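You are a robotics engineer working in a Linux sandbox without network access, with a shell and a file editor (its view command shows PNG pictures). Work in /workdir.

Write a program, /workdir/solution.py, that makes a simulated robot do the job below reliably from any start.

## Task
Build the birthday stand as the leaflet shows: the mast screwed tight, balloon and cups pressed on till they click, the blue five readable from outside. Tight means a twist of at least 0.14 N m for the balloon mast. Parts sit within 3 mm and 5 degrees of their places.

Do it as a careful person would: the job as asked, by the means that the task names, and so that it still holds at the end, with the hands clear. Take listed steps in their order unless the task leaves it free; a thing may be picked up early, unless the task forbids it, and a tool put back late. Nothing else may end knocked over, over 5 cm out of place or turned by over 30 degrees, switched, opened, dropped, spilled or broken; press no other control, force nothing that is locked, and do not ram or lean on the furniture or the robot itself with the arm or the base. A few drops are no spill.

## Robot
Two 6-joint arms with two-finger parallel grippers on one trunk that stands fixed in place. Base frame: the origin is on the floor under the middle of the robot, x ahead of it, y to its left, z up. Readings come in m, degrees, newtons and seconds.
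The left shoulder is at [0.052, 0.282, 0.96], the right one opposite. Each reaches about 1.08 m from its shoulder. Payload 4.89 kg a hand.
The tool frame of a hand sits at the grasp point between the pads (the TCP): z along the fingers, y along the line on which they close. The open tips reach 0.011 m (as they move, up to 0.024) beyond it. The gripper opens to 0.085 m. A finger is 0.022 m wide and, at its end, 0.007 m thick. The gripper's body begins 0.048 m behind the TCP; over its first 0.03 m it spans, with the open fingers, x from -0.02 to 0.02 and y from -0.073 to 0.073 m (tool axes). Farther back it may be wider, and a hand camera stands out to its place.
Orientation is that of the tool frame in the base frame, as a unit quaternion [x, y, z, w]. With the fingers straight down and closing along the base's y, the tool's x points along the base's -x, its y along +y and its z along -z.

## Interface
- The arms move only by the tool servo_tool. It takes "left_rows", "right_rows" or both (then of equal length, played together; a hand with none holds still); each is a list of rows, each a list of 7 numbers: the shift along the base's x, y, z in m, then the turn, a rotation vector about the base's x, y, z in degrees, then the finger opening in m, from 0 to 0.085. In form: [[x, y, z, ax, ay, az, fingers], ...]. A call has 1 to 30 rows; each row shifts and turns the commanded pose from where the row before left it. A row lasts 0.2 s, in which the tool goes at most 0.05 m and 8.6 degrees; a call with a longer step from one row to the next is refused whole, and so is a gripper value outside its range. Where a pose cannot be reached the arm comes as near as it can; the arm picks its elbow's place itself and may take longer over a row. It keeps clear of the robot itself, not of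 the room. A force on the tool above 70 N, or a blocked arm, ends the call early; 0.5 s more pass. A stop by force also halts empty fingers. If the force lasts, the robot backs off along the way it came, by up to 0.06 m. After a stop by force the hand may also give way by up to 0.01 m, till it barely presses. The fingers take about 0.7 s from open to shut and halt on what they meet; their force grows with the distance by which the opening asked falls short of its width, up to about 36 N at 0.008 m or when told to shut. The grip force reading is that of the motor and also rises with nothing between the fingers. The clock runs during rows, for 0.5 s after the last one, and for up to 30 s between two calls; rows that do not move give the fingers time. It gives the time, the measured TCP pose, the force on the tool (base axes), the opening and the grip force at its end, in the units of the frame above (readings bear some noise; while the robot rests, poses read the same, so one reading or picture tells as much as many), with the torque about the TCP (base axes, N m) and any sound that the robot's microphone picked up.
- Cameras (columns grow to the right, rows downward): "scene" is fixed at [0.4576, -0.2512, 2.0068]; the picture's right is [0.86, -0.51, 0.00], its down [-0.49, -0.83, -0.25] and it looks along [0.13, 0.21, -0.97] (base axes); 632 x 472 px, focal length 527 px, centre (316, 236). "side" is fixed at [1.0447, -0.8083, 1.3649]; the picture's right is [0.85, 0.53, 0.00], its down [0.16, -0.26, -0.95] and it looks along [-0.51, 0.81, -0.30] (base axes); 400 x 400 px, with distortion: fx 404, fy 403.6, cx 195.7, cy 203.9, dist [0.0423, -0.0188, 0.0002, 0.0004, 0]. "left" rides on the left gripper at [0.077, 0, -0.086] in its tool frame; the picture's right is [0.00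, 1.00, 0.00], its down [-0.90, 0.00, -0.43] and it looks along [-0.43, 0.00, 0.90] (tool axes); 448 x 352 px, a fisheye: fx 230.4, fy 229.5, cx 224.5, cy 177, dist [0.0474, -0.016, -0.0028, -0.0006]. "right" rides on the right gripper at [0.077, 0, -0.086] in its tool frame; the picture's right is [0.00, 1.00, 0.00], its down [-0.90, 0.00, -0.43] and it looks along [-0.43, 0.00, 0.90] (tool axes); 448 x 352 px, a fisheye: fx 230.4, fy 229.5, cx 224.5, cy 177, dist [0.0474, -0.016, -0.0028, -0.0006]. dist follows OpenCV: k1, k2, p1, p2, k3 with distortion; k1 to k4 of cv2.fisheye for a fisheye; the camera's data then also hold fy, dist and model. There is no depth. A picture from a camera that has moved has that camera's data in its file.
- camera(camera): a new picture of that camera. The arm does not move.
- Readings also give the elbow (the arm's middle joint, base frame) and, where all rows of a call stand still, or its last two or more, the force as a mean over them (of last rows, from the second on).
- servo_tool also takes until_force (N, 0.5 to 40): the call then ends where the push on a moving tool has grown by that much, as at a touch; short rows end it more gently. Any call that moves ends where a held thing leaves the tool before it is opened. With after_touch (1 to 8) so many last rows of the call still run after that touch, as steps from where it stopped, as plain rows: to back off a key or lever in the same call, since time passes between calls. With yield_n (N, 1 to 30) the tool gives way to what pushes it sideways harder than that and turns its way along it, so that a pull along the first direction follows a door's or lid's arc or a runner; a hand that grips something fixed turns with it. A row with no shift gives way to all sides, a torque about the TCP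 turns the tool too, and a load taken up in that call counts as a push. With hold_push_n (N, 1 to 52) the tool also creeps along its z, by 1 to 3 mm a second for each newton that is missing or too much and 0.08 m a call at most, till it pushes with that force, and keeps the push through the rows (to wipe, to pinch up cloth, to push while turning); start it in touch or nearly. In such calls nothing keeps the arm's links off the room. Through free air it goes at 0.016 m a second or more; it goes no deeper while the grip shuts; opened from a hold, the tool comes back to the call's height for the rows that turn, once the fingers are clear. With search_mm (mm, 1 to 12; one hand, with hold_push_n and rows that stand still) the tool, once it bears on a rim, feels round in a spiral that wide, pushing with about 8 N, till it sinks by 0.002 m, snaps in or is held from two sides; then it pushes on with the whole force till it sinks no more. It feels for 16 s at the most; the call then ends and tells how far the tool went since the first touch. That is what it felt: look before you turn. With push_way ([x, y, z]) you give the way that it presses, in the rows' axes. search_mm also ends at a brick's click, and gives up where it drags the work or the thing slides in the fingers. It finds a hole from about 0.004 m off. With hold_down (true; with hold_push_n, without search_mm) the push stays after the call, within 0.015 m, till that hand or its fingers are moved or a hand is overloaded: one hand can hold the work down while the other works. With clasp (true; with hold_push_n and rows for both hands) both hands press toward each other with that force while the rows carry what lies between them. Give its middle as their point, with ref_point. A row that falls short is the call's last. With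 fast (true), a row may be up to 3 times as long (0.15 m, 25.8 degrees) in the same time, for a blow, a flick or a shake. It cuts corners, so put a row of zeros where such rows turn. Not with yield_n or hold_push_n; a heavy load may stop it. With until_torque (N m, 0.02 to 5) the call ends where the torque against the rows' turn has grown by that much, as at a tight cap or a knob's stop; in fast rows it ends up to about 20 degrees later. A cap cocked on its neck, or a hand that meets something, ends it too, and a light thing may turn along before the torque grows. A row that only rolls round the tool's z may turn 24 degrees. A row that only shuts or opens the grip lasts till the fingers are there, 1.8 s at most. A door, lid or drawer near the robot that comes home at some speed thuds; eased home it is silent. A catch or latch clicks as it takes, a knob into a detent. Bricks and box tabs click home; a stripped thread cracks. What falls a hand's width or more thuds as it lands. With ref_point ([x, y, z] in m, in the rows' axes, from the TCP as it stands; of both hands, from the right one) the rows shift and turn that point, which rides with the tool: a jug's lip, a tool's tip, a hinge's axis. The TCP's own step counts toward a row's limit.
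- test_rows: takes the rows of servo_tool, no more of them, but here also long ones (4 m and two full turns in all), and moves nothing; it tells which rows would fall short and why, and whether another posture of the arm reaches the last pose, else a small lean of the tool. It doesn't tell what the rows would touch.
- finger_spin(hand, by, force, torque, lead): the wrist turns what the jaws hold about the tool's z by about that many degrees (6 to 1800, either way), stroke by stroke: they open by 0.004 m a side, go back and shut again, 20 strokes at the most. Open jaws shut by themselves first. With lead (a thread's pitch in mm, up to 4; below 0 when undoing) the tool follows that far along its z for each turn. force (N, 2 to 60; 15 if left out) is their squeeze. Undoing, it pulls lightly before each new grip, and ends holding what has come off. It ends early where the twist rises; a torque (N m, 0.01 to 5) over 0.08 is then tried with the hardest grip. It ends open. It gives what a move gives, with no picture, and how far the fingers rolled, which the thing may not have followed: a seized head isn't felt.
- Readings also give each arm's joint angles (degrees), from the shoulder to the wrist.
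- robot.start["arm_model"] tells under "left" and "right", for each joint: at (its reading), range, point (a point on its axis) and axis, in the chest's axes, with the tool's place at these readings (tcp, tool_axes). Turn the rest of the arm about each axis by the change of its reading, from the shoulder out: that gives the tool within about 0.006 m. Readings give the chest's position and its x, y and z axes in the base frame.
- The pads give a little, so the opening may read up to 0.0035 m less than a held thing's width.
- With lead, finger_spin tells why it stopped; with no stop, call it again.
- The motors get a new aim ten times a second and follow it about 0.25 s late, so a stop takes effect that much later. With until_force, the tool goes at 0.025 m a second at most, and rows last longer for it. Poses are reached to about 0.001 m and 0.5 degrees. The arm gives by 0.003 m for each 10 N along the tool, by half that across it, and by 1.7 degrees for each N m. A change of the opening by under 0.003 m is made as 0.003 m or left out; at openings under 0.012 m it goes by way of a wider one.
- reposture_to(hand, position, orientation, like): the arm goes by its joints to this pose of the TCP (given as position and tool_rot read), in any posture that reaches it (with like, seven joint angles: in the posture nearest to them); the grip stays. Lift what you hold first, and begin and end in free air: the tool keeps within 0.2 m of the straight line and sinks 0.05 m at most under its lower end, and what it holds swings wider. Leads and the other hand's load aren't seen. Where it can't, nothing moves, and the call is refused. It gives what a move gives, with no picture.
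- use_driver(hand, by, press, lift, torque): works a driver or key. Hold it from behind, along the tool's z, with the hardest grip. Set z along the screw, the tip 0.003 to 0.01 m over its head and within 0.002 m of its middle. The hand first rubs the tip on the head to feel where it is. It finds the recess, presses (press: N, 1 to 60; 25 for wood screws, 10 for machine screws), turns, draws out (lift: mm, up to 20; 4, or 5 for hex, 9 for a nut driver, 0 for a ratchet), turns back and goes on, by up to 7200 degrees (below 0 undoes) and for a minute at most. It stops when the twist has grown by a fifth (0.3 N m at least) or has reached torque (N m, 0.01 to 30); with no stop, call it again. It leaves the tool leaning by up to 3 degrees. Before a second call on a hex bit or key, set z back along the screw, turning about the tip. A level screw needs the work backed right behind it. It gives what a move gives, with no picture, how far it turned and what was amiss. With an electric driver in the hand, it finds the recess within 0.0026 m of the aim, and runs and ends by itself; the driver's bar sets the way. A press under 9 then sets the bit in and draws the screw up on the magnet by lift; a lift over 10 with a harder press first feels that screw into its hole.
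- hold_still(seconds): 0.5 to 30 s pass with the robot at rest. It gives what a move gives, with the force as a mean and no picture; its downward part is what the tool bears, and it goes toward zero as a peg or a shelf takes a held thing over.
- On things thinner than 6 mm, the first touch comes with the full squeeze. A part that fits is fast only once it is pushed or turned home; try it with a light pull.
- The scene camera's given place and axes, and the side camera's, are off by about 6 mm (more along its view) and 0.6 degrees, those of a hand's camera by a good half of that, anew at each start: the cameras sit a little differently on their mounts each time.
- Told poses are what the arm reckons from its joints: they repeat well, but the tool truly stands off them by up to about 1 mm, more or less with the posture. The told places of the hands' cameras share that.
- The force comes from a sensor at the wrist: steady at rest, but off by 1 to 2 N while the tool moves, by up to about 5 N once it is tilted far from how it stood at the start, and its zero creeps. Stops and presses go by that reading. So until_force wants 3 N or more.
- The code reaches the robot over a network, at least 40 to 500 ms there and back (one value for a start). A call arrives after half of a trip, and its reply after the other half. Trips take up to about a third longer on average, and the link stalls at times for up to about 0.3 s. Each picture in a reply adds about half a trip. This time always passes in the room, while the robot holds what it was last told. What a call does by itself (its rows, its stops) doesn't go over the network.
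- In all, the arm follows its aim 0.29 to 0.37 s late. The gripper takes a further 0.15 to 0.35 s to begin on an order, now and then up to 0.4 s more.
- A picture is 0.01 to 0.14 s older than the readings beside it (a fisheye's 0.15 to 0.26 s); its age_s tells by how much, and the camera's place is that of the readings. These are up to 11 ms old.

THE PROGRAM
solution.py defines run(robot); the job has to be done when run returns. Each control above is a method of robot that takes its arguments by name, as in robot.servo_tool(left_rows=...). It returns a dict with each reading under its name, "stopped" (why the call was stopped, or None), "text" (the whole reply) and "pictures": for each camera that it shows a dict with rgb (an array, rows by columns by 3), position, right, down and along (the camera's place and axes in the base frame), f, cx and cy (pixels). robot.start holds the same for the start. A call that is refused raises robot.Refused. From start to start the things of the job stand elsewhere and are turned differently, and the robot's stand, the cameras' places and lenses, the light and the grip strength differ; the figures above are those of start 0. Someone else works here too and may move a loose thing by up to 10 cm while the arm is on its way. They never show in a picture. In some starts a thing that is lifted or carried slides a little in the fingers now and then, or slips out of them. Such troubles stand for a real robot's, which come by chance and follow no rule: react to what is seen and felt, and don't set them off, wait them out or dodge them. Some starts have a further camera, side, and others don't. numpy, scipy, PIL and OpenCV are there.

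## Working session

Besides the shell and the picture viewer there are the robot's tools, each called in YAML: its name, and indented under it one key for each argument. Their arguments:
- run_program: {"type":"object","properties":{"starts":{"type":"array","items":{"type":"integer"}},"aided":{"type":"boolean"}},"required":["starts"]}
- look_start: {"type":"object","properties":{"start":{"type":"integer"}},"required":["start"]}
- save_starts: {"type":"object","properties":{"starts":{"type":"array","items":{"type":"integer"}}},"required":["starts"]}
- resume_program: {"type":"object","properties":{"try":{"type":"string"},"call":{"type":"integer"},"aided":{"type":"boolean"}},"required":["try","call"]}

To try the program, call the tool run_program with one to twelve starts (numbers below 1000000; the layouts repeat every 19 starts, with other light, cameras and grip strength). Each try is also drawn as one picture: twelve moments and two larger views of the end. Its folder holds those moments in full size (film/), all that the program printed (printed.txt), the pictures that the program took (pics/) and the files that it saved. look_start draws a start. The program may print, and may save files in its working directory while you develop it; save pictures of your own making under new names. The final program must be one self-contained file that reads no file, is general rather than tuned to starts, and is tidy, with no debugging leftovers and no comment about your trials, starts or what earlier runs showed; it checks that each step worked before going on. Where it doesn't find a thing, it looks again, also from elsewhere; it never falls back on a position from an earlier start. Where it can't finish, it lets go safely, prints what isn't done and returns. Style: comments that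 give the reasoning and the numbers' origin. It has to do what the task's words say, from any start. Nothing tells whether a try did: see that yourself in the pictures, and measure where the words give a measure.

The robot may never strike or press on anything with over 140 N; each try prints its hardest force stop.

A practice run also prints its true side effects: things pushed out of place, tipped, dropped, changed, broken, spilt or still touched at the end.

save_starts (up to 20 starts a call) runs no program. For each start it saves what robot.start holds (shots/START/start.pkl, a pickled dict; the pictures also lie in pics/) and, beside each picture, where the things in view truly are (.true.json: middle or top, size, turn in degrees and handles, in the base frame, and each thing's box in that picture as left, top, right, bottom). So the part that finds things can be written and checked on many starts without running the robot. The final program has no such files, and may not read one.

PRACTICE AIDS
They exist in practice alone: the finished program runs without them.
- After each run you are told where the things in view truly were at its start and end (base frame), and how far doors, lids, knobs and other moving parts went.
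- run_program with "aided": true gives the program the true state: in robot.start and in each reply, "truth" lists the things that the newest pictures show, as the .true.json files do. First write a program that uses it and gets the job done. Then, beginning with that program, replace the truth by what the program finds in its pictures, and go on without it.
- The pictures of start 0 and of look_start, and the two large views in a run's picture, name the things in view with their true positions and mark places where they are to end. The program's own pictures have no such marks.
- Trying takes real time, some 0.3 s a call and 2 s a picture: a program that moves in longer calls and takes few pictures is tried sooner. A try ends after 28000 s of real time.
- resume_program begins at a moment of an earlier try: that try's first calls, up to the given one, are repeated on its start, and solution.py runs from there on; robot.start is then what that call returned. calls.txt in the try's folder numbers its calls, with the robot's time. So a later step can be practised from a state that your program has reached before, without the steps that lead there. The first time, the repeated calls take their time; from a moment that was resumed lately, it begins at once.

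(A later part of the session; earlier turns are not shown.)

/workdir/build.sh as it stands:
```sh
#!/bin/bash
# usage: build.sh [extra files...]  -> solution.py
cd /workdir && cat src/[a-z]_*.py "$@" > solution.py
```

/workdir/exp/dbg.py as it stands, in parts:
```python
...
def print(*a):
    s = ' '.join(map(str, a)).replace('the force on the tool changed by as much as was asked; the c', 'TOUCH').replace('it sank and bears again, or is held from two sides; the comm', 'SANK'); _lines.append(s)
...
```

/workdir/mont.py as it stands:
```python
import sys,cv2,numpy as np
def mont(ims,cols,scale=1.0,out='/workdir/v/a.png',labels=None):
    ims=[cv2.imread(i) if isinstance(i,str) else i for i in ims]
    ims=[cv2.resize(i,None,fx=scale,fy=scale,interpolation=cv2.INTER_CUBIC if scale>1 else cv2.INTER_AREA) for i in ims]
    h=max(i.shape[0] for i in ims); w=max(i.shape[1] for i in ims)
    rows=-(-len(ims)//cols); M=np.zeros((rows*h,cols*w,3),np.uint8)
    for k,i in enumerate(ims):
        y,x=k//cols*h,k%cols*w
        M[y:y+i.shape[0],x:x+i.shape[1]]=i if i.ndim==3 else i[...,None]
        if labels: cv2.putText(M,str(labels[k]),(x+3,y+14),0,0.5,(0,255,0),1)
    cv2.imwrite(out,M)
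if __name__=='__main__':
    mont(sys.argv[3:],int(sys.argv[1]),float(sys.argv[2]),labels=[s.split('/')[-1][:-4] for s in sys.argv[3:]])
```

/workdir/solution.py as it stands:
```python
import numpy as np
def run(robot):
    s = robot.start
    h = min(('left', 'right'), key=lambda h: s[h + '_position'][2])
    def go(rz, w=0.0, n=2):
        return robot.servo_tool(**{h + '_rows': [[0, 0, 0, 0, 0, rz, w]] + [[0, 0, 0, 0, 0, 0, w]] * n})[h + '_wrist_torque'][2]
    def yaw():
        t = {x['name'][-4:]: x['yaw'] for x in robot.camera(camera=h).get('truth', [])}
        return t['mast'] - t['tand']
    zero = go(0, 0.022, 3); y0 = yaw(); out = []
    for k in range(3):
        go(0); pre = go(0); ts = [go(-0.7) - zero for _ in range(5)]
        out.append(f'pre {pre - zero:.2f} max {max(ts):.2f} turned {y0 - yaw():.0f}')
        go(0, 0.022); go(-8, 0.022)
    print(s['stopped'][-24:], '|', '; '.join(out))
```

resume_program:
  try: "055_start114"
  call: 92
  aided: true

```text
start 114: the program ran to its end; ended at 294 s after 32 calls; force stops 0; side effects: none; picture: runs/061_start114/film.png
truly, at the start (base frame, m): birthday stand middle [0.69, 0.016, 0.989], turned 43.0 degrees; birthday candle middle [0.391, 0.056, 1.021], turned -45.0 degrees; birthday candle middle [0.431, 0.095, 1.021], turned -45.0 degrees; birthday candle middle [0.47, 0.135, 1.021], turned -45.0 degrees; birthday candle middle [0.51, 0.175, 1.021], turned -45.0 degrees; birthday candle middle [0.549, 0.214, 1.021], turned -45.0 degrees; wooden five middle [0.533, -0.152, 1.004], turned -55.0 degrees; wooden heart middle [0.727, -0.214, 1.003], turned -45.0 degrees; wooden star middle [0.762, -0.178, 1.004], turned -45.0 degrees; candle cup middle [0.501,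 -0.013, 0.985], turned 125.0 degrees; candle cup middle [0.571, 0.289, 0.985], turned 2.0 degrees; candle cup middle [0.375, 0.134, 0.985], turned 155.0 degrees; candle cup middle [0.349, 0.015, 0.985], turned 149.0 degrees; candle cup middle [0.485, -0.093, 0.985], turned -36.0 degrees; balloon mast middle [0.873, -0.215, 0.982], turned -50.0 degrees; wooden balloon middle [0.865, -0.052, 0.989], turned -43.0 degrees
truly, at the end (base frame, m): birthday stand middle [0.691, 0.017, 0.989], turned 43.0 degrees; birthday candle middle [0.391, 0.056, 1.021], turned -45.0 degrees; birthday candle middle [0.431, 0.095, 1.021], turned -45.0 degrees; birthday candle middle [0.47, 0.135, 1.021], turned -45.0 degrees; birthday candle middle [0.51, 0.175, 1.021], turned -45.0 degrees; birthday candle middle [0.549, 0.214, 1.021], turned -45.0 degrees; wooden five middle [0.533, -0.152, 1.004], turned -55.0 degrees; wooden heart middle [0.727, -0.214, 1.003], turned -45.0 degrees; wooden star middle [0.762, -0.178, 1.004], turned -45.0 degrees; candle cup middle [0.501, -0.013, 0.985], turned 125.0 degrees; candle cup middle [0.571, 0.289, 0.985], turned 2.0 degrees; candle cup middle [0.375, 0.134, 0.985], turned 155.0 degrees; candle cup middle [0.349, 0.015, 0.985], turned 149.0 degrees; candle cup middle [0.485, -0.093, 0.985], turned -36.0 degrees; balloon mast middle [0.691, 0.017, 1.052], turned -100.0 degrees; wooden balloon middle [0.865, -0.052, 0.989], turned -43.0 degrees
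 to the torque asked for | pre 0.02 max 0.23 turned 0; pre 0.02 max 0.24 turned 1; pre 0.01 max 0.14 turned 1
```

resume_program:
  try: "055_start115"
  call: 96
  aided: true

```text
start 115: the program ran to its end; ended at 311 s after 32 calls; force stops 0; side effects: none; picture: runs/062_start115/film.png
truly, at the start (base frame, m): birthday stand middle [0.607, -0.046, 0.989], turned 141.0 degrees; birthday candle middle [0.382, 0.047, 1.021], turned -46.0 degrees; birthday candle middle [0.422, 0.086, 1.021], turned -46.0 degrees; birthday candle middle [0.462, 0.125, 1.021], turned -46.0 degrees; birthday candle middle [0.502, 0.164, 1.021], turned -46.0 degrees; birthday candle middle [0.542, 0.204, 1.021], turned -46.0 degrees; wooden five middle [0.838, -0.229, 1.004], turned 159.0 degrees; wooden heart middle [0.721, -0.222, 1.003], turned -39.0 degrees; wooden star middle [0.752, -0.183, 1.004], turned -39.0 degrees; candle cup middle [0.689, 0.132, 0.985], turned -132.0 degrees; candle cup middle [0.45, 0.223, 0.985], turned 51.0 degrees; candle cup middle [0.579, 0.278, 0.985], turned 160.0 degrees; candle cup middle [0.755, 0.076, 0.985], turned 0.0 degrees; candle cup middle [0.669, 0.196, 0.985], turned 9.0 degrees; balloon mast middle [0.842, 0.001, 0.982], turned -14.0 degrees; wooden balloon middle [0.94, -0.053, 0.989], turned 90.0 degrees
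truly, at the end (base frame, m): birthday stand middle [0.607, -0.046, 0.989], turned 141.0 degrees; birthday candle middle [0.382, 0.047, 1.021], turned -46.0 degrees; birthday candle middle [0.422, 0.086, 1.021], turned -46.0 degrees; birthday candle middle [0.462, 0.125, 1.021], turned -46.0 degrees; birthday candle middle [0.502, 0.164, 1.021], turned -46.0 degrees; birthday candle middle [0.542, 0.204, 1.021], turned -46.0 degrees; wooden five middle [0.838, -0.229, 1.004], turned 159.0 degrees; wooden heart middle [0.721, -0.222, 1.003], turned -39.0 degrees; wooden star middle [0.752, -0.183, 1.004], turned -39.0 degrees; candle cup middle [0.689, 0.132, 0.985], turned -132.0 degrees; candle cup middle [0.45, 0.223, 0.985], turned 51.0 degrees; candle cup middle [0.579, 0.278, 0.985], turned 160.0 degrees; candle cup middle [0.755, 0.076, 0.985], turned 0.0 degrees; candle cup middle [0.669, 0.196, 0.985], turned 9.0 degrees; balloon mast middle [0.607, -0.046, 1.052], turned -158.0 degrees; wooden balloon middle [0.94, -0.053, 0.989], turned 90.0 degrees
 to the torque asked for | pre 0.07 max 0.19 turned 0; pre -0.02 max 0.10 turned 0; pre 0.01 max 0.13 turned 0
```

resume_program:
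  try: "055_start116"
  call: 93
  aided: true

```text
start 116: the program ran to its end; ended at 337 s after 32 calls; force stops 0; side effects: none; picture: runs/063_start116/film.png
truly, at the start (base frame, m): birthday stand middle [0.638, -0.012, 0.989], turned -45.0 degrees; birthday candle middle [0.391, 0.056, 1.021], turned -45.0 degrees; birthday candle middle [0.431, 0.095, 1.021], turned -45.0 degrees; birthday candle middle [0.47, 0.135, 1.021], turned -45.0 degrees; birthday candle middle [0.51, 0.175, 1.021], turned -45.0 degrees; birthday candle middle [0.549, 0.214, 1.021], turned -45.0 degrees; wooden five middle [0.804, 0.063, 1.004], turned -29.0 degrees; wooden heart middle [0.705, -0.206, 1.003], turned -60.0 degrees; wooden star middle [0.749, -0.181, 1.004], turned -60.0 degrees; candle cup middle [0.547, -0.138, 0.985], turned 90.0 degrees; candle cup middle [0.606, 0.316, 0.985], turned -175.0 degrees; candle cup middle [0.586, -0.186, 0.985], turned 31.0 degrees; candle cup middle [0.467, -0.061, 0.985], turned 140.0 degrees; candle cup middle [0.711, 0.143, 0.985], turned 110.0 degrees; balloon mast middle [0.876, -0.052, 0.982], turned 14.0 degrees; wooden balloon middle [0.867, -0.22, 0.989], turned 22.0 degrees
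truly, at the end (base frame, m): birthday stand middle [0.638, -0.012, 0.989], turned -45.0 degrees; birthday candle middle [0.391, 0.056, 1.021], turned -45.0 degrees; birthday candle middle [0.431, 0.095, 1.021], turned -45.0 degrees; birthday candle middle [0.47, 0.135, 1.021], turned -45.0 degrees; birthday candle middle [0.51, 0.175, 1.021], turned -45.0 degrees; birthday candle middle [0.549, 0.214, 1.021], turned -45.0 degrees; wooden five middle [0.804, 0.063, 1.004], turned -29.0 degrees; wooden heart middle [0.705, -0.206, 1.003], turned -60.0 degrees; wooden star middle [0.749, -0.181, 1.004], turned -60.0 degrees; candle cup middle [0.547, -0.138, 0.985], turned 90.0 degrees; candle cup middle [0.606, 0.316, 0.985], turned -175.0 degrees; candle cup middle [0.586, -0.186, 0.985], turned 31.0 degrees; candle cup middle [0.467, -0.061, 0.985], turned 140.0 degrees; candle cup middle [0.711, 0.143, 0.985], turned 110.0 degrees; balloon mast middle [0.638, -0.012, 1.052], turned 141.0 degrees; wooden balloon middle [0.867, -0.22, 0.989], turned 22.0 degrees
 to the torque asked for | pre 0.00 max 0.21 turned 0; pre 0.00 max 0.20 turned 1; pre -0.03 max 0.09 turned 1
```

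resume_program:
  try: "055_start118"
  call: 90
  aided: true

```text
start 118: the program ran to its end; ended at 292 s after 32 calls; force stops 0; side effects: none; picture: runs/064_start118/film.png
truly, at the start (base frame, m): birthday stand middle [0.646, -0.034, 0.989], turned -44.0 degrees; birthday candle middle [0.391, 0.056, 1.021], turned -45.0 degrees; birthday candle middle [0.431, 0.095, 1.021], turned -45.0 degrees; birthday candle middle [0.47, 0.135, 1.021], turned -45.0 degrees; birthday candle middle [0.51, 0.175, 1.021], turned -45.0 degrees; birthday candle middle [0.549, 0.214, 1.021], turned -45.0 degrees; wooden five middle [0.555, -0.172, 1.004], turned -67.0 degrees; wooden heart middle [0.743, -0.187, 1.003], turned -42.0 degrees; wooden star middle [0.776, -0.15, 1.004], turned -42.0 degrees; candle cup middle [0.33, 0.096, 0.985], turned -124.0 degrees; candle cup middle [0.404, -0.041, 0.985], turned 48.0 degrees; candle cup middle [0.483, 0.23, 0.985], turned 31.0 degrees; candle cup middle [0.477, -0.088, 0.985], turned -19.0 degrees; candle cup middle [0.569, 0.314, 0.985], turned -101.0 degrees; balloon mast middle [0.781, -0.315, 0.982], turned 4.0 degrees; wooden balloon middle [0.913, -0.15, 0.989], turned -145.0 degrees
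truly, at the end (base frame, m): birthday stand middle [0.647, -0.034, 0.989], turned -44.0 degrees; birthday candle middle [0.391, 0.056, 1.021], turned -45.0 degrees; birthday candle middle [0.431, 0.095, 1.021], turned -45.0 degrees; birthday candle middle [0.47, 0.135, 1.021], turned -45.0 degrees; birthday candle middle [0.51, 0.175, 1.021], turned -45.0 degrees; birthday candle middle [0.549, 0.214, 1.021], turned -45.0 degrees; wooden five middle [0.555, -0.172, 1.004], turned -67.0 degrees; wooden heart middle [0.743, -0.187, 1.003], turned -42.0 degrees; wooden star middle [0.776, -0.15, 1.004], turned -42.0 degrees; candle cup middle [0.33, 0.096, 0.985], turned -124.0 degrees; candle cup middle [0.404, -0.041, 0.985], turned 48.0 degrees; candle cup middle [0.483, 0.23, 0.985], turned 31.0 degrees; candle cup middle [0.477, -0.088, 0.985], turned -19.0 degrees; candle cup middle [0.569, 0.314, 0.985], turned -101.0 degrees; balloon mast middle [0.647, -0.034, 1.052], turned -36.0 degrees; wooden balloon middle [0.913, -0.15, 0.989], turned -145.0 degrees
 to the torque asked for | pre -0.01 max 0.24 turned 1; pre 0.00 max 0.14 turned 1; pre 0.02 max 0.09 turned 1
```

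resume_program:
  try: "055_start119"
  call: 127
  aided: true

```text
start 119: the program ran to its end; ended at 369 s after 32 calls; force stops 0; side effects: none; picture: runs/065_start119/film.png
truly, at the start (base frame, m): birthday stand middle [0.692, 0.051, 0.989], turned -45.0 degrees; birthday candle middle [0.462, 0.127, 1.021], turned -45.0 degrees; birthday candle middle [0.501, 0.166, 1.021], turned -45.0 degrees; birthday candle middle [0.541, 0.206, 1.021], turned -45.0 degrees; birthday candle middle [0.581, 0.245, 1.021], turned -45.0 degrees; birthday candle middle [0.62, 0.285, 1.021], turned -45.0 degrees; wooden five middle [0.85, 0.107, 1.004], turned 57.0 degrees; wooden heart middle [0.76, -0.139, 1.003], turned -54.0 degrees; wooden star middle [0.801, -0.109, 1.004], turned -54.0 degrees; candle cup middle [0.525, -0.002, 0.985], turned 96.0 degrees; candle cup middle [0.576, -0.047, 0.985], turned 53.0 degrees; candle cup middle [0.696, 0.299, 0.985], turned 143.0 degrees; candle cup middle [0.404, 0.159, 0.985], turned -87.0 degrees; candle cup middle [0.523, 0.291, 0.985], turned 118.0 degrees; balloon mast middle [1.005, -0.029, 0.982], turned -50.0 degrees; wooden balloon middle [0.906, -0.088, 0.989], turned 151.0 degrees
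truly, at the end (base frame, m): birthday stand middle [0.692, 0.051, 0.989], turned -45.0 degrees; birthday candle middle [0.462, 0.127, 1.021], turned -45.0 degrees; birthday candle middle [0.501, 0.166, 1.021], turned -45.0 degrees; birthday candle middle [0.541, 0.206, 1.021], turned -45.0 degrees; birthday candle middle [0.581, 0.245, 1.021], turned -45.0 degrees; birthday candle middle [0.62, 0.285, 1.021], turned -45.0 degrees; wooden five middle [0.85, 0.107, 1.004], turned 57.0 degrees; wooden heart middle [0.76, -0.139, 1.003], turned -54.0 degrees; wooden star middle [0.801, -0.109, 1.004], turned -54.0 degrees; candle cup middle [0.525, -0.002, 0.985], turned 96.0 degrees; candle cup middle [0.576, -0.047, 0.985], turned 53.0 degrees; candle cup middle [0.696, 0.299, 0.985], turned 143.0 degrees; candle cup middle [0.404, 0.159, 0.985], turned -87.0 degrees; candle cup middle [0.523, 0.291, 0.985], turned 118.0 degrees; balloon mast middle [0.692, 0.051, 1.052], turned 158.0 degrees; wooden balloon middle [0.906, -0.088, 0.989], turned 151.0 degrees
 to the torque asked for | pre -0.02 max 0.20 turned 0; pre 0.01 max 0.13 turned 0; pre 0.02 max 0.15 turned 0
```

```bash
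cd /workdir && ./build.sh && cmp solution.py runs/055_start119/solution.py && echo "restored: identical to the version that ran"
```

```text
restored: identical to the version that ran
```

View /workdir/runs/055_start119/film.png

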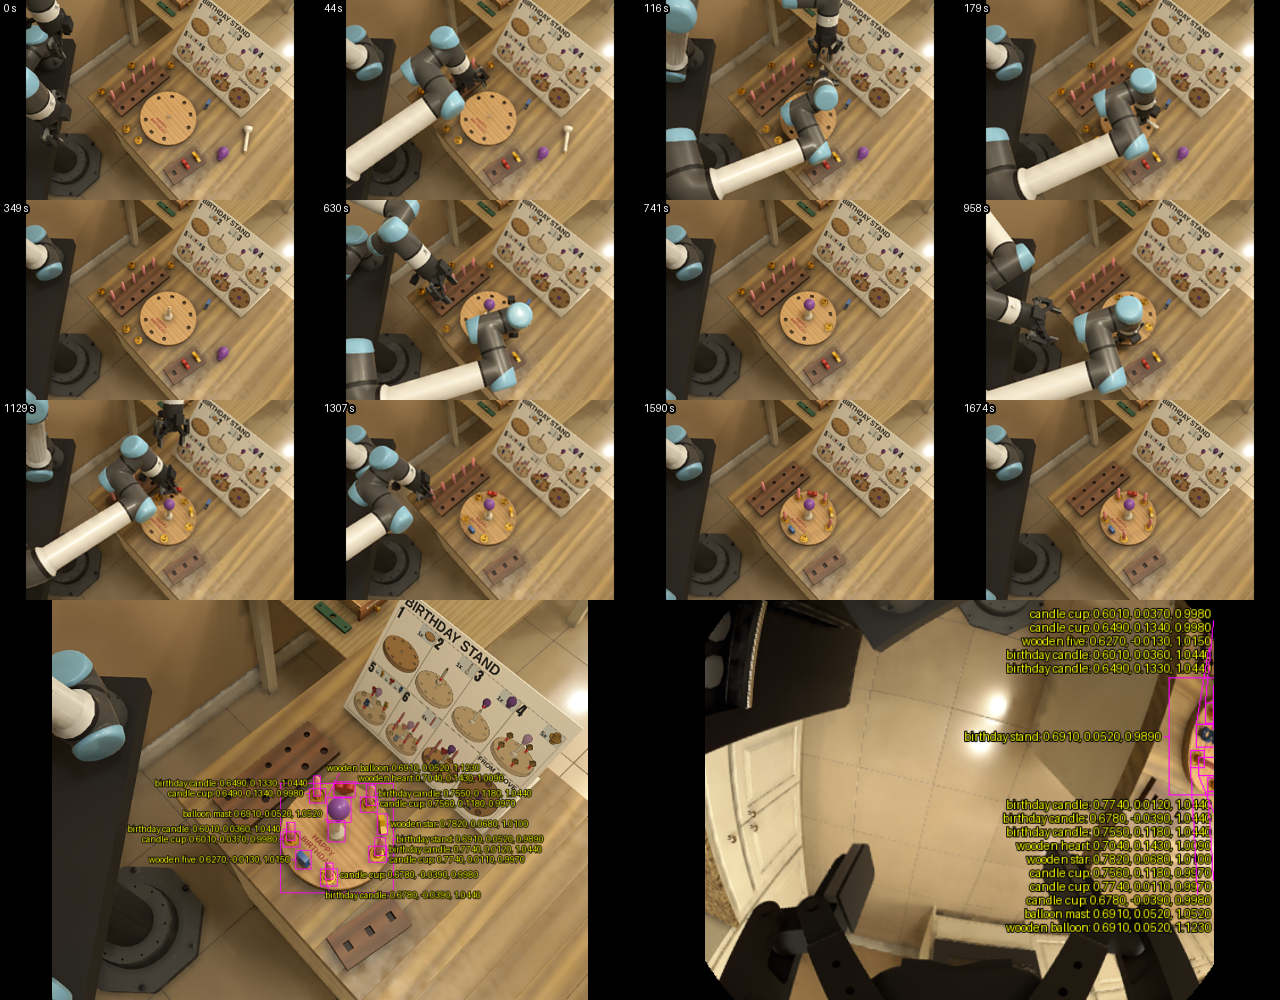

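```bash
cd /workdir && sed -n 2195,2381p solution.py
```

```text
            raise Setback(f'the {goal.kind.name} has to be taken anew')
        give, take = meeting
        before = give.tool @ arms.load[giver].pose
        eyes.move(giver, give.tool)
        arms.set_fingers(take.hand, take.opening)
        eyes.move(take.hand, backed(take.tool, BACK_OFF))
        eyes.measure_load(giver, [eyes.look(hand, origin(self.table.stand)) for hand in HANDS])
        part = arms.load[giver].moved(arms.tool(giver))
        take.tool = part.pose @ inverse(before) @ take.tool
        self.grasp(take, part)
        self.let_go(giver)
        return take.hand

    # Setting it home

    def aim(self, hand, goal):
        """Hovers by the seat and measures the part against the stand; gives the tool's pose at home."""
        arms, eyes, table = self.arms, self.eyes, self.table
        way, refound = way_to_place(table, goal, hand, arms.load[hand].pose, arms.width(hand)), False
        for _ in range(4):
            before = self.feasible(way, f'place the {goal.kind.name}').tool
            eyes.park([OTHER[hand]])
            eyes.move(hand, hovering(before, goal.kind))
            trusted = eyes.sight_seat(hand, goal) or refound
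            if not trusted:
                eyes.refind_stand(OTHER[hand])
                refound = True
            way = way_to_place(table, goal, hand, arms.load[hand].pose, arms.width(hand), before)
            if trusted and way.cost < np.inf and length(origin(way.tool - before)) < 12 * MM:
                if arms.hinders(hand, np.array([way.tool, backed(way.tool, BACK_OFF)])):
                    eyes.park([OTHER[hand]])
                return way.tool
        raise Setback(f'the {goal.kind.name} and its seat do not keep still')

    def push(self, hand, force, **options):
        """Presses straight down with a force, then takes the push off again; gives the tool's pose under it."""
        arms = self.arms
        arms.rest(hand, 4, hold_push_n=force, push_way=DOWNWARD, **options)
        pressed = arms.tool(hand)
        for _ in range(5):
            excess = arms.force(hand)[2] - arms.unloaded
            if excess < 2.5:
                break
            arms.play(hand, [[0, 0, excess / STIFFNESS, 0, 0, 0]])
        return pressed

    def touch_down(self, hand, tool):
        """Comes straight down to a little below a pose; tells whether it met something on the way."""
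        way = origin(tool - self.arms.tool(hand))[2] - 6 * MM
        return not self.arms.shift(hand, way * UP, 2 * MM, until_force=TOUCH)

    def insert(self, hand, goal, home):
        """Lowers the load into its seat, feeling for it if need be; tells whether it went home."""
        arms, kind, depth = self.arms, goal.kind, goal.kind.entry - goal.kind.seat
        # Until it is this far in, a part would topple if let go of or pressed hard. A cup meets the ribs
        # of its hole at 3.7 mm; the others go further under a light push.
        safe = depth - (2.5 if kind is CUP else 4) * MM

        def short():
            if arms.width(hand) < EMPTY:
                raise Setback(f'the {kind.name} has slipped out')
            return origin(arms.tool(hand) - home)[2]

        arms.line(hand, raised(home, depth + HOVER / 2))
        arms.line(hand, raised(home, depth + 5 * MM), 8 * MM)
        arms.heard.clear()
        arms.unloaded = arms.force(hand)[2]                 # the reading's zero depends on how the tool is turned
        self.touch_down(hand, home)
        touched, before = short(), np.inf
        while (THREAD_LENGTH if kind is MAST else PROUD) < short() < before - MM:       # for as long as it sinks
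            before = short()
            self.push(hand, SEATING)
        if kind is CUP and touched - short() > 2 * MM:      # the slide from rim to ribs tells more than the height
            safe += 1.5 * MM
        if short() > safe:
            self.push(hand, SEATING, search_mm=3.5)
            off = origin(home - arms.tool(hand)) * [1, 1, 0]
            if short() > safe:
                arms.shift(hand, HOVER * UP)
                raise Setback(f'the {kind.name} did not find its seat')
            if short() > depth / 2 and length(off) > 1.5 * MM:      # the search has overshot and cocked it
                arms.shift(hand, off - MM * unit(off), MM, until_force=TOUCH)
        if kind is MAST:
            return self.screw(hand, goal)
        if kind in PRESSES:
            if not arms.clicked():
                self.push(hand, PRESSES[kind][0])
            return arms.clicked()
        if short() > PROUD:
            self.touch_down(hand, home)
        return short() < PROUD

    def screw(self, hand, goal):
        """Spins the mast down; tells whether the twist at the wrist then reached one of those asked for."""
        arms, grip = self.arms, MAST.grips[0]
        self.eyes.park([OTHER[hand]])
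        if not arms.load[hand] or tilt(arms.tool(hand)) > 1.5:              # the hand has to be in line with it
            way = way_to_place(self.table.without(goal), goal, hand, inverse(grip.tool), grip.width, arms.tool(hand))
            arms.set_fingers(hand, grip.width + RELEASE)
            arms.line(hand, self.feasible(way, 'turn the mast').tool, 3 * MM, until_force=TOUCH + 2)

        def spin(by, twist):
            reply = arms.call('finger_spin', hand=hand, by=by, force=40, torque=twist, lead=THREAD_PITCH)
            arms.order[hand] = arms.width(hand)
            return 'torque asked for' in (reply['stopped'] or '')

        # It is down after three turns. From there the spins are short, as slipping pads walk the stand about.
        return any(spin(540, SNUG) for _ in range(3)) and any(spin(90, twist) for twist in TWISTS)

    def place(self, goal):
        arms, table = self.arms, self.table
        self.tries_with_hold += 1
        if self.holder() and self.tries_with_hold > ATTEMPTS_PER_HOLD:
            self.put_down(self.holder())
        hand = self.holder() or self.take(goal)
        if way_to_place(table, goal, hand, arms.load[hand].pose, arms.width(hand)).cost == np.inf:
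            hand = self.hand_over(hand, goal)
        self.hand, self.felt_home = hand, self.insert(hand, goal, self.aim(hand, goal))
        table.mounted.append(goal)
        self.let_go(hand)

    # Making sure

    def press_on(self, goal, looks_home):
        """Presses on a part with the shut fingertips; gives by how much it then is off its height."""
        arms, kind = self.arms, goal.kind
        ways = [way_to_press(self.table, goal, hand) for hand in (self.hand, OTHER[self.hand])]
        way = ways[int(ways[0].cost == np.inf)]
        if way.cost == np.inf and kind not in (MAST, *PRESSES):     # what only drops in can be left to the eye
            return 0.0 if looks_home else np.inf
        self.feasible(way, f'press on the {kind.name}')
        hand = self.hand = way.hand
        self.come_over(way)
        off = np.inf
        if self.touch_down(hand, way.tool):
            # At a steady pace, the force does not overshoot when the part suddenly gives.
            arms.shift(hand, -30 * MM * UP, 2 * MM, until_force=PRESSES[kind][1] if kind in PRESSES else SEATING)
            off = abs(origin(arms.tool(hand) - way.tool)[2] + TIP_GIVE)
        arms.line(hand, raised(way.tool, BACK_OFF))
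        return off

    def secure(self, goal):
        """Checks a part that has been let go of by eye and, in any doubt, by pressing on it."""
        eyes, table, kind = self.eyes, self.table, goal.kind
        looks_home = eyes.inspect(self.hand, goal)
        if not (looks_home and self.felt_home):
            off = self.press_on(goal, looks_home)
            if kind is MAST and off < THREAD_LENGTH and (off > PROUD or not self.felt_home):
                self.felt_home = self.screw(self.hand, goal)
                self.let_go(self.hand)
                raise Setback('the mast was not yet tight')
            if off > PROUD:
                table.mounted.remove(goal)
                raise Setback(f'the {kind.name} is not home')
        eyes.park([OTHER[self.hand]])
        if kind is FIVE and eyes.seen_reversed(self.hand, goal):
            table.mounted.remove(goal)
            table.loose.append(Part(kind, table.stand @ goal.pose @ turn('z', 180)))
            raise Setback('the five faces inward')

    def mount(self, goal):
        if goal not in self.table.mounted:
            self.place(goal)
        self.secure(goal)

    def build(self):
        self.persist(self.get_bearings)
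        while self.undone:
            self.persist(self.mount, self.undone[0])
            del self.undone[0]

    def stand_clear(self):
        """Sets down whatever is still held and takes both hands away."""
        while self.holder():
            self.put_down(self.holder())
        self.eyes.park()


def run(robot):
    builder = Builder(robot)
    for stage in (builder.build, lambda: builder.persist(builder.stand_clear)):
        try:
            stage()
        except Setback as setback:
            print(f'Giving up: {setback}.')
    undone = ', '.join(goal.kind.name for goal in builder.undone)
    print(f'Not done: {undone}.' if undone else 'The birthday stand is built.')
```

```bash
cd /workdir && cat runs/055_start119/printed.txt | tail -4 | cut -c1-220; ls runs/055_start119/pics | grep png | tr '\n' ' ' | cut -c1-3500; echo; grep -v -E "servo_tool|camera|hold_still" runs/055_start119/calls.txt | head -20; head -3 runs/055_start119/calls.txt
```

```text
Trying again: the left arm was stopped on its way: stopped in row 9 (left hand): the held thing left the tool; the commanded pose is now the measured one.
Trying again: the cup is not home.
The birthday stand is built.
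000_left.png 000_right.png 000_scene.png 000_side.png 005_scene.png 012_left.png 016_left.png 020_left.png 023_left.png 030_right.png 033_right.png 037_right.png 041_right.png 046_scene.png 050_scene.png 057_right.png 066_right.png 080_left.png 082_right.png 100_scene.png 108_right.png 115_right.png 127_left.png 129_right.png 144_right.png 146_left.png 162_left.png 165_right.png 171_scene.png 176_right.png 184_right.png 196_left.png 198_right.png 213_right.png 215_left.png 226_left.png 229_right.png 235_scene.png 240_right.png 248_right.png 261_left.png 263_right.png 283_right.png 286_left.png 299_scene.png 305_right.png 312_right.png 319_right.png 331_left.png 333_right.png 350_right.png 353_left.png 359_scene.png 364_left.png 371_left.png 386_right.png 388_left.png 404_left.png 407_right.png 414_scene.png 420_left.png 426_left.png 439_right.png 441_left.png 457_left.png 460_right.png 466_scene.png 472_left.png 479_left.png 493_right.png 495_left.png 511_left.png 515_right.png 522_scene.png 528_right.png 535_right.png 550_left.png 552_right.png 567_right.png 570_left.png 576_scene.png 582_right.png 588_right.png 603_left.png 606_right.png 613_right.png 617_left.png 623_scene.png 629_right.png 635_right.png 652_left.png 654_right.png 661_right.png 664_left.png 670_scene.png 675_left.png 682_left.png 697_right.png 699_left.png 706_left.png 710_right.png 718_left.png 722_scene.png 727_right.png 732_right.png 739_right.png 767_left.png 769_right.png 776_right.png 780_left.png 786_scene.png 791_left.png 797_left.png 813_right.png 815_left.png 825_left.png 828_right.png 835_scene.png 841_left.png 847_left.png 861_right.png 863_left.png 873_left.png 876_right.png 882_scene.png 888_left.png 894_left.png 915_right.png 917_left.png 926_left.png 931_right.png 938_scene.png 944_left.png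 950_left.png 971_right.png 973_left.png 980_left.png 983_right.png 

125 266.9 s finger_spin
126 316.6 s finger_spin
127 329.4 s finger_spin
1 2.1 s servo_tool
2 4.6 s servo_tool
3 5.5 s servo_tool
```

```bash
cd /workdir && cat > /tmp/ends.py <<'E'
import numpy as np
# stand (x,y,yaw); five, heart, star (x,y,yaw); cups (x,y); candles (x,y); mast; balloon -- from the run's report
R={
110:((.601,-.051,-46),(.536,-.115,-46),(.617,.04,170),(.692,-.037,-82),[(.586,-.142),(.667,.013),(.683,-.094),(.561,.031),(.51,-.065)],[(.561,.031),(.586,-.142),(.51,-.065),(.667,.013),(.683,-.094)]),
111:((.633,-.025,-44),(.569,-.091,-45),(.647,.066,-8),(.724,-.01,99),[(.716,-.066),(.698,.04),(.542,-.041),(.62,-.116),(.591,.056)],[(.698,.04),(.715,-.066),(.591,.056),(.543,-.041),(.619,-.116)]),
112:((.635,-.029,-45),(.57,-.094,-46),(.65,.062,171),(.726,-.015,99),[(.717,-.071),(.7,.036),(.594,.053),(.621,-.12),(.544,-.043)],[(.717,-.071),(.544,-.043),(.621,-.12),(.594,.053),(.7,.036)]),
113:((.581,-.159,46),(.648,-.223,47),(.49,-.147,-98),(.564,-.069,-170),[(.5,-.203),(.598,-.25),(.672,-.171),(.621,-.076),(.514,-.096)],[(.598,-.25),(.672,-.171),(.621,-.076),(.514,-.096),(.5,-.203)]),
114:((.691,.017,43),(.753,-.051,43),(.6,.034,79),(.679,.108,7),[(.735,.097),(.781,-.001),(.628,.084),(.702,-.075),(.607,-.022)],[(.781,-.001),(.628,.084),(.607,-.022),(.702,-.075),(.736,.097)]),
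115:((.606,-.046,141),(.664,.025,141),(.602,-.138,-3),(.518,-.071,-75),[(.611,.046),(.52,-.014),(.695,-.022),(.657,-.123),(.549,-.118)],[(.52,-.014),(.695,-.022),(.611,.046),(.657,-.123),(.549,-.118)]),
116:((.639,-.012,-45),(.573,-.077,-45),(.653,.079,171),(.73,.003,99),[(.704,.053),(.548,-.026),(.721,-.054),(.624,-.103),(.597,.07)],[(.597,.071),(.624,-.103),(.548,-.026),(.704,.053),(.721,-.054)]),
117:((.616,-.033,-44),(.552,-.098,-44),(.629,.058,172),(.707,-.017,100),[(.525,-.048),(.573,.049),(.68,.033),(.603,-.124),(.698,-.074)],[(.573,.049),(.698,-.074),(.68,.033),(.525,-.048),(.603,-.124)]),
118:((.647,-.033,-44),(.583,-.099,-45),(.661,.058,172),(.738,-.018,100),[(.605,.048),(.712,.032),(.557,-.049),(.73,-.074),(.634,-.125)],[(.73,-.074),(.605,.048),(.711,.032),(.557,-.049),(.635,-.125)]),
119:((.691,.052,-44),(.627,-.013,-44),(.704,.143,172),(.782,.068,100),[(.756,.118),(.774,.011),(.649,.134),(.678,-.039),(.601,.037)],[(.774,.012),(.678,-.039),(.755,.118),(.649,.133),(.601,.036)])}
for s,(st,fi,he,sr,cups,cands) in R.items():
    site=lambda a: np.array(st[:2])+.092*np.array([np.cos(np.radians(st[2]+a)),np.sin(np.radians(st[2]+a))])
    cs=[site(90+72*k) for k in range(5)]
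    e=[np.hypot(*(site(a)-p[:2])) for a,p in ((-90,fi),(126,he),(54,sr))]+[min(np.hypot(*(c-p)) for p in P) for P in (cups,cands) for c in cs]
    w=lambda a,m:(a+m/2)%m-m/2
    print(s,'worst offset %.1f mm'%(1e3*max(e)),'turns five %+d heart %+d star %+d'%(w(fi[2]-st[2],360),w(he[2]-st[2]-36,180),w(sr[2]-st[2]+36,180)))
E
python3 /tmp/ends.py
```

```text
110 worst offset 1.2 mm turns five +0 heart +0 star +0
111 worst offset 1.6 mm turns five -1 heart +0 star -1
112 worst offset 0.8 mm turns five -1 heart +0 star +0
113 worst offset 1.2 mm turns five +1 heart +0 star +0
114 worst offset 1.0 mm turns five +0 heart +0 star +0
115 worst offset 1.5 mm turns five +0 heart +0 star +0
116 worst offset 1.1 mm turns five +0 heart +0 star +0
117 worst offset 1.2 mm turns five +0 heart +0 star +0
118 worst offset 1.6 mm turns five -1 heart +0 star +0
119 worst offset 1.4 mm turns five +0 heart +0 star +0
```

```bash
cd /workdir && P=runs/055_start119/pics && python3 mont.py 4 0.7 $P/080_left.png $P/082_right.png $P/100_scene.png $P/108_right.png $P/261_left.png $P/263_right.png $P/283_right.png $P/286_left.png $P/299_scene.png $P/305_right.png $P/312_right.png $P/319_right.png
```

```text
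(no output)
```

View /workdir/v/a.png

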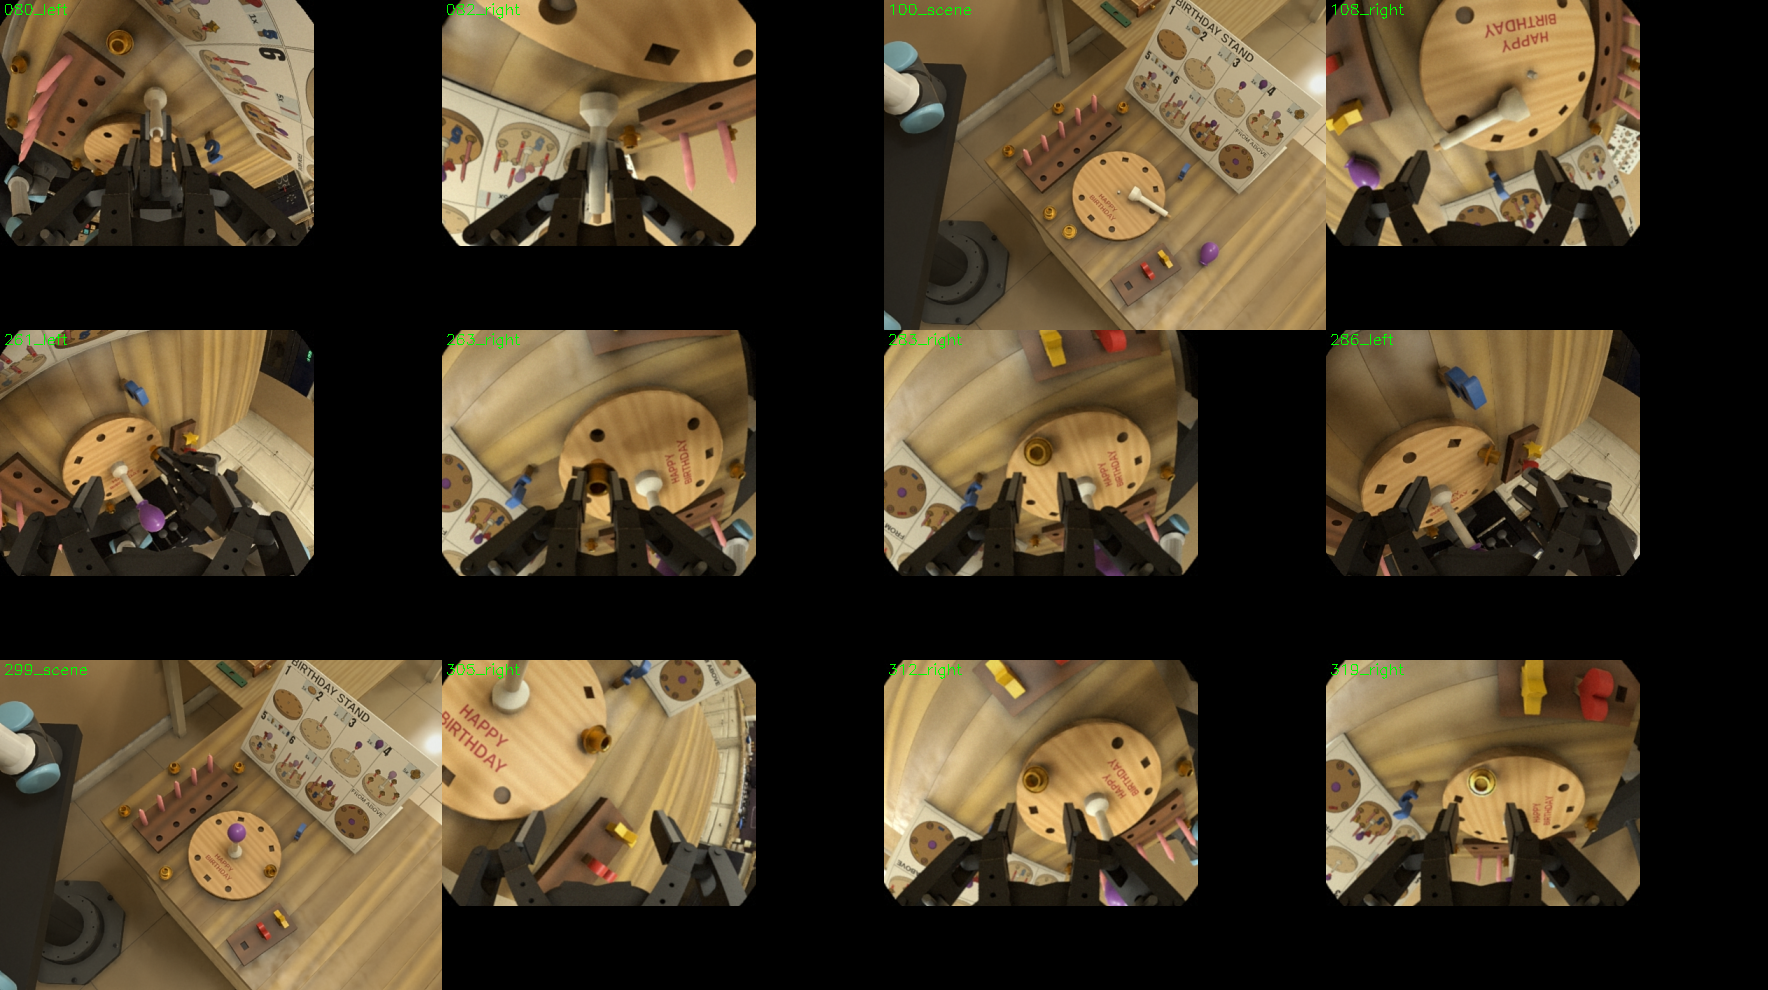

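```bash
cd /workdir && python3 - <<'E'
import glob,os,re
# After a part is let go of, two inspection pictures follow; a press with the fingertips (used only when no click was
# heard or the look was doubtful) adds at least six calls before the next scene picture.
for s in range(110,120):
    P=sorted((int(os.path.basename(f)[:-4].split('_')[0]),os.path.basename(f)[:-4].split('_')[1]) for f in glob.glob(f'runs/055_start{s}/pics/*.png'))
    out=[f'{n}:{n-P[i-1][0]}' for i,(n,c) in enumerate(P) if c=='scene' and n>60]
    print(s,' '.join(out))
E
grep -n "def clicked" -A6 solution.py; grep -n "^PROUD\|^PRESSES" solution.py
```

```text
110 130:7 178:7 232:7 288:7 343:7 402:7 459:9 508:6 564:7 613:4 660:6 709:6 760:6 805:7
111 134:7 193:6 253:6 308:7 364:6 420:7 469:7 527:7 575:6 595:13 605:4 629:14 653:14 715:4 762:7 815:6 859:6 905:6
112 132:7 197:6 255:6 314:6 371:8 422:8 479:6 529:6 576:6 628:4 673:6 719:6 764:7 812:8
113 125:8 175:6 235:6 293:8 346:7 403:6 461:6 509:6 568:9 623:4 673:6 720:6 767:5 822:6
114 130:7 179:7 235:7 291:8 340:7 400:7 424:12 501:8 548:6 596:6 647:5 692:6 742:7 789:6 841:6
115 137:7 200:6 263:16 322:9 374:7 427:7 483:7 549:6 599:6 653:5 702:6 755:6 801:7 851:4
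116 134:7 189:7 248:7 307:6 364:6 420:7 476:9 538:6 589:6 640:4 692:6 745:6 792:7 838:7
117 137:7 203:6 258:7 316:8 369:7 425:9 477:6 527:6 574:6 624:4 671:6 718:6 766:6 813:7
118 129:7 180:9 233:7 296:14 307:5 364:7 423:7 485:7 533:6 582:7 634:4 681:6 727:7 775:7 820:6
119 100:18 171:6 235:6 299:13 359:6 414:7 466:6 522:7 576:6 623:6 670:6 722:4 786:6 835:7 882:6 938:7
1335:    def clicked(self):
1336-        return any(word in sound for sound in self.heard for word in ('snap', 'click'))
1337-
1338-    def play(self, hand, steps, **options):
1339-        """Runs rows (shift and rotation vector); tells whether they ran to their end."""
1340-        rows = [[*map(float, step), float(self.order[hand])] for step in steps]
1341-        for first in range(0, len(rows), 30):
1984:PRESSES = {CUP: (30, 40), BALLOON: (13, 25)}
1986:PROUD = 2.2 * MM                            # a part felt to be no further than this off its height is home
```

```bash
cd /workdir && ls runs/055_start111/pics | grep png | awk -F_ '$1>560 && $1<780' | tr '\n' ' '; echo; ls runs/055_start114/pics | grep png | awk -F_ '$1>180 && $1<560' | tr '\n' ' '; echo; ls runs/055_start118/pics | grep png | awk -F_ '$1>180 && $1<560' | tr '\n' ' '
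```

```text
566_right.png 569_left.png 575_scene.png 579_left.png 582_left.png 595_scene.png 601_left.png 605_scene.png 610_left.png 615_left.png 629_scene.png 634_left.png 639_left.png 653_scene.png 660_right.png 665_right.png 672_right.png 687_left.png 689_right.png 700_right.png 703_left.png 711_right.png 715_scene.png 721_right.png 727_right.png 743_left.png 745_right.png 752_right.png 755_left.png 762_scene.png 767_left.png 772_left.png 
184_left.png 192_left.png 207_right.png 209_left.png 225_left.png 228_right.png 235_scene.png 241_right.png 248_right.png 264_left.png 266_right.png 280_right.png 283_left.png 291_scene.png 296_left.png 301_left.png 313_right.png 315_left.png 329_left.png 333_right.png 340_scene.png 347_left.png 354_left.png 367_right.png 369_left.png 390_left.png 393_right.png 400_scene.png 406_right.png 412_right.png 424_scene.png 431_right.png 438_right.png 444_right.png 457_left.png 459_right.png 474_right.png 476_left.png 490_left.png 493_right.png 501_scene.png 506_right.png 512_right.png 530_left.png 532_right.png 539_right.png 542_left.png 548_scene.png 554_right.png 
186_right.png 194_right.png 207_left.png 209_right.png 223_right.png 226_left.png 233_scene.png 238_left.png 246_left.png 260_right.png 263_left.png 278_left.png 282_right.png 296_scene.png 302_right.png 307_scene.png 313_right.png 319_right.png 335_left.png 337_right.png 354_right.png 357_left.png 364_scene.png 371_right.png 378_right.png 392_left.png 394_right.png 412_right.png 416_left.png 423_scene.png 428_left.png 435_left.png 451_right.png 453_left.png 474_left.png 478_right.png 485_scene.png 490_right.png 496_right.png 513_left.png 515_right.png 523_right.png 527_left.png 533_scene.png 539_right.png 545_right.png 
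```

```bash
cd /workdir && python3 - <<'E'
import glob,os
for s,lo,hi in ((115,222,263),(118,259,296)):
    P=sorted((int(os.path.basename(f)[:-4].split('_')[0]),os.path.basename(f)[:-4].split('_')[1]) for f in glob.glob(f'runs/055_start{s}/pics/*.png') if not os.path.basename(f).startswith('000'))
    L=[l.split() for l in open(f'runs/055_start{s}/calls.txt')]
    cams=[int(l[0]) for l in L if l[3]=='camera']
    m={p:c for (p,_),c in zip(P,cams)}
    sel=[(p,n,m[p]) for p,n in P if lo<=p<=hi]; print(s,len(P),len(cams),sel)
    a,b=sel[0][2],sel[-1][2]
    print(' '.join(f"{L[i][0]}{'C' if L[i][3]=='camera' else ''}:{float(L[i][1])-float(L[i-1][1]):.1f}" for i in range(a-1,b)))
E
P=runs/055_start111/pics; Q=runs/055_start114/pics; R=runs/055_start118/pics; python3 mont.py 4 0.7 $P/575_scene.png $P/582_left.png $P/595_scene.png $P/653_scene.png $Q/400_scene.png $Q/412_right.png $Q/424_scene.png $Q/431_right.png $R/296_scene.png $R/302_right.png $R/307_scene.png $R/282_right.png
```

```text
115 121 121 [(228, 'left', 193), (230, 'right', 195), (244, 'right', 208), (247, 'left', 211), (263, 'scene', 226)]
193C:0.1 194:1.3 195C:0.1 196:1.5 197:1.2 198:1.5 199:1.5 200:1.0 201:6.8 202:1.6 203:0.9 204:0.9 205:1.5 206:1.7 207:1.2 208C:0.0 209:2.5 210:1.1 211C:0.1 212:4.7 213:0.9 214:1.3 215:1.0 216:5.2 217:1.3 218:3.8 219:3.7 220:1.3 221:1.0 222:0.9 223:1.0 224:3.3 225:1.0 226C:0.0
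118 120 120 [(260, 'right', 225), (263, 'left', 227), (278, 'left', 242), (282, 'right', 245), (296, 'scene', 259)]
225C:0.1 226:1.3 227C:0.0 228:1.7 229:1.2 230:1.4 231:1.5 232:1.0 233:5.9 234:1.0 235:1.5 236:1.0 237:0.9 238:1.0 239:1.3 240:1.7 241:1.2 242C:0.1 243:3.2 244:1.2 245C:0.1 246:5.7 247:1.0 248:1.5 249:1.0 250:1.4 251:3.5 252:4.0 253:1.4 254:0.9 255:1.0 256:3.6 257:1.0 258:0.9 259C:0.1
```

View /workdir/v/a.png

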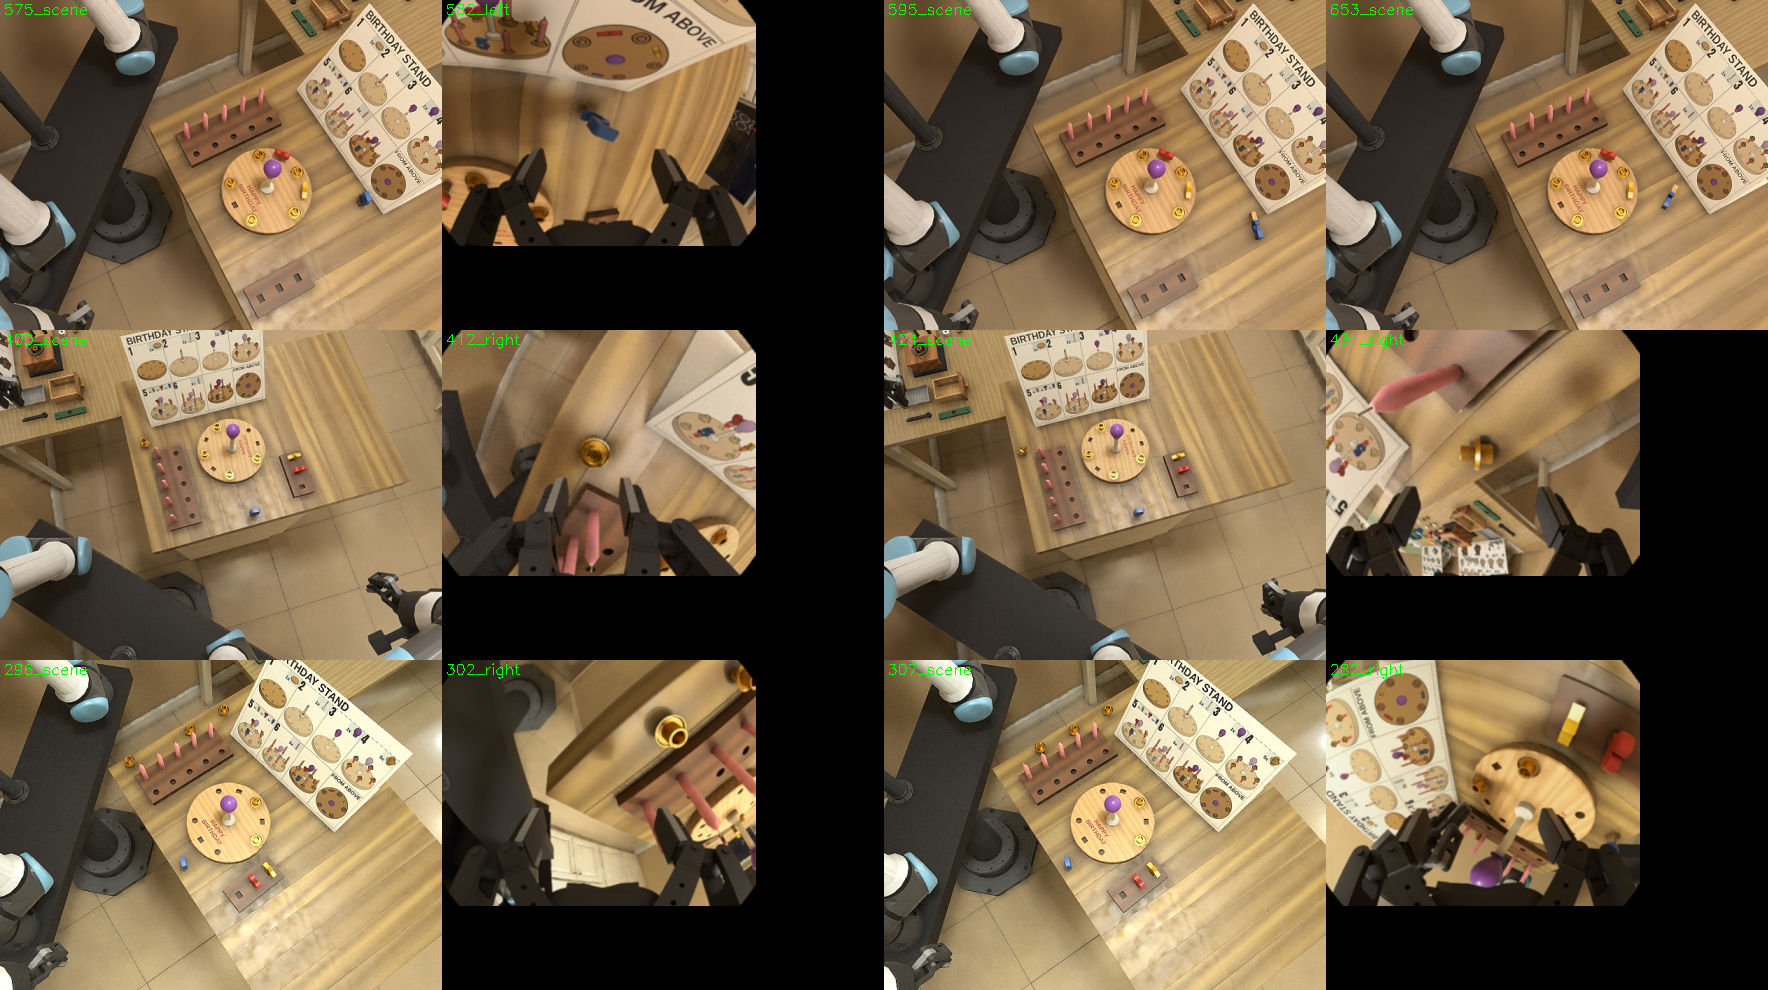

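```bash
cd /workdir && sed -n 1300,1337p solution.py && cat > solution.py <<'E'
import re
def run(robot):
    s = robot.start
    print('t', s['t'], '| sound lines:', [l for l in s['text'].splitlines() if re.search('sound|click|snap', l)], '| z', s['left_position'][2], s['right_position'][2], '| F', s['left_force'][2], s['right_force'][2])
E
```

```text
        self.order = {hand: min(self.width(hand), WIDE_OPEN) for hand in HANDS}
        self.load = dict.fromkeys(HANDS)
        self.heard = []
        self.unloaded = 0.0                 # the upward force read just before the present touch

    def tool(self, hand):
        return pose(self.reading[hand + '_position'], Rotation.from_quat(self.reading[hand + '_tool_rot']).as_matrix())

    def joints(self, hand):
        q = joints_for(hand, self.tool(hand))[0]
        q[5] += 360 * round((self.reading[hand + '_joint angles'][-1] - q[5]) / 360)    # the wrist may be wound further
        return q

    def width(self, hand):
        return self.reading[hand + '_gripper_width']

    def force(self, hand):
        return np.array(self.reading[hand + '_force'])

    def bearing(self, hand):
        """The upward force on a hand once it has come to rest."""
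        self.rest(hand, 3)
        return self.force(hand)[2]

    def blocks(self, hand):
        return arm_blocks(hand, self.joints(hand), self.width(hand))

    def call(self, control, **arguments):
        try:
            self.reading = getattr(self.robot, control)(**arguments)
        except self.robot.Refused as refusal:
            raise Setback(f'{control} was refused: {refusal}') from refusal
        self.heard.append(str(self.reading.get('heard')))
        return self.reading

    def clicked(self):
        return any(word in sound for sound in self.heard for word in ('snap', 'click'))
```

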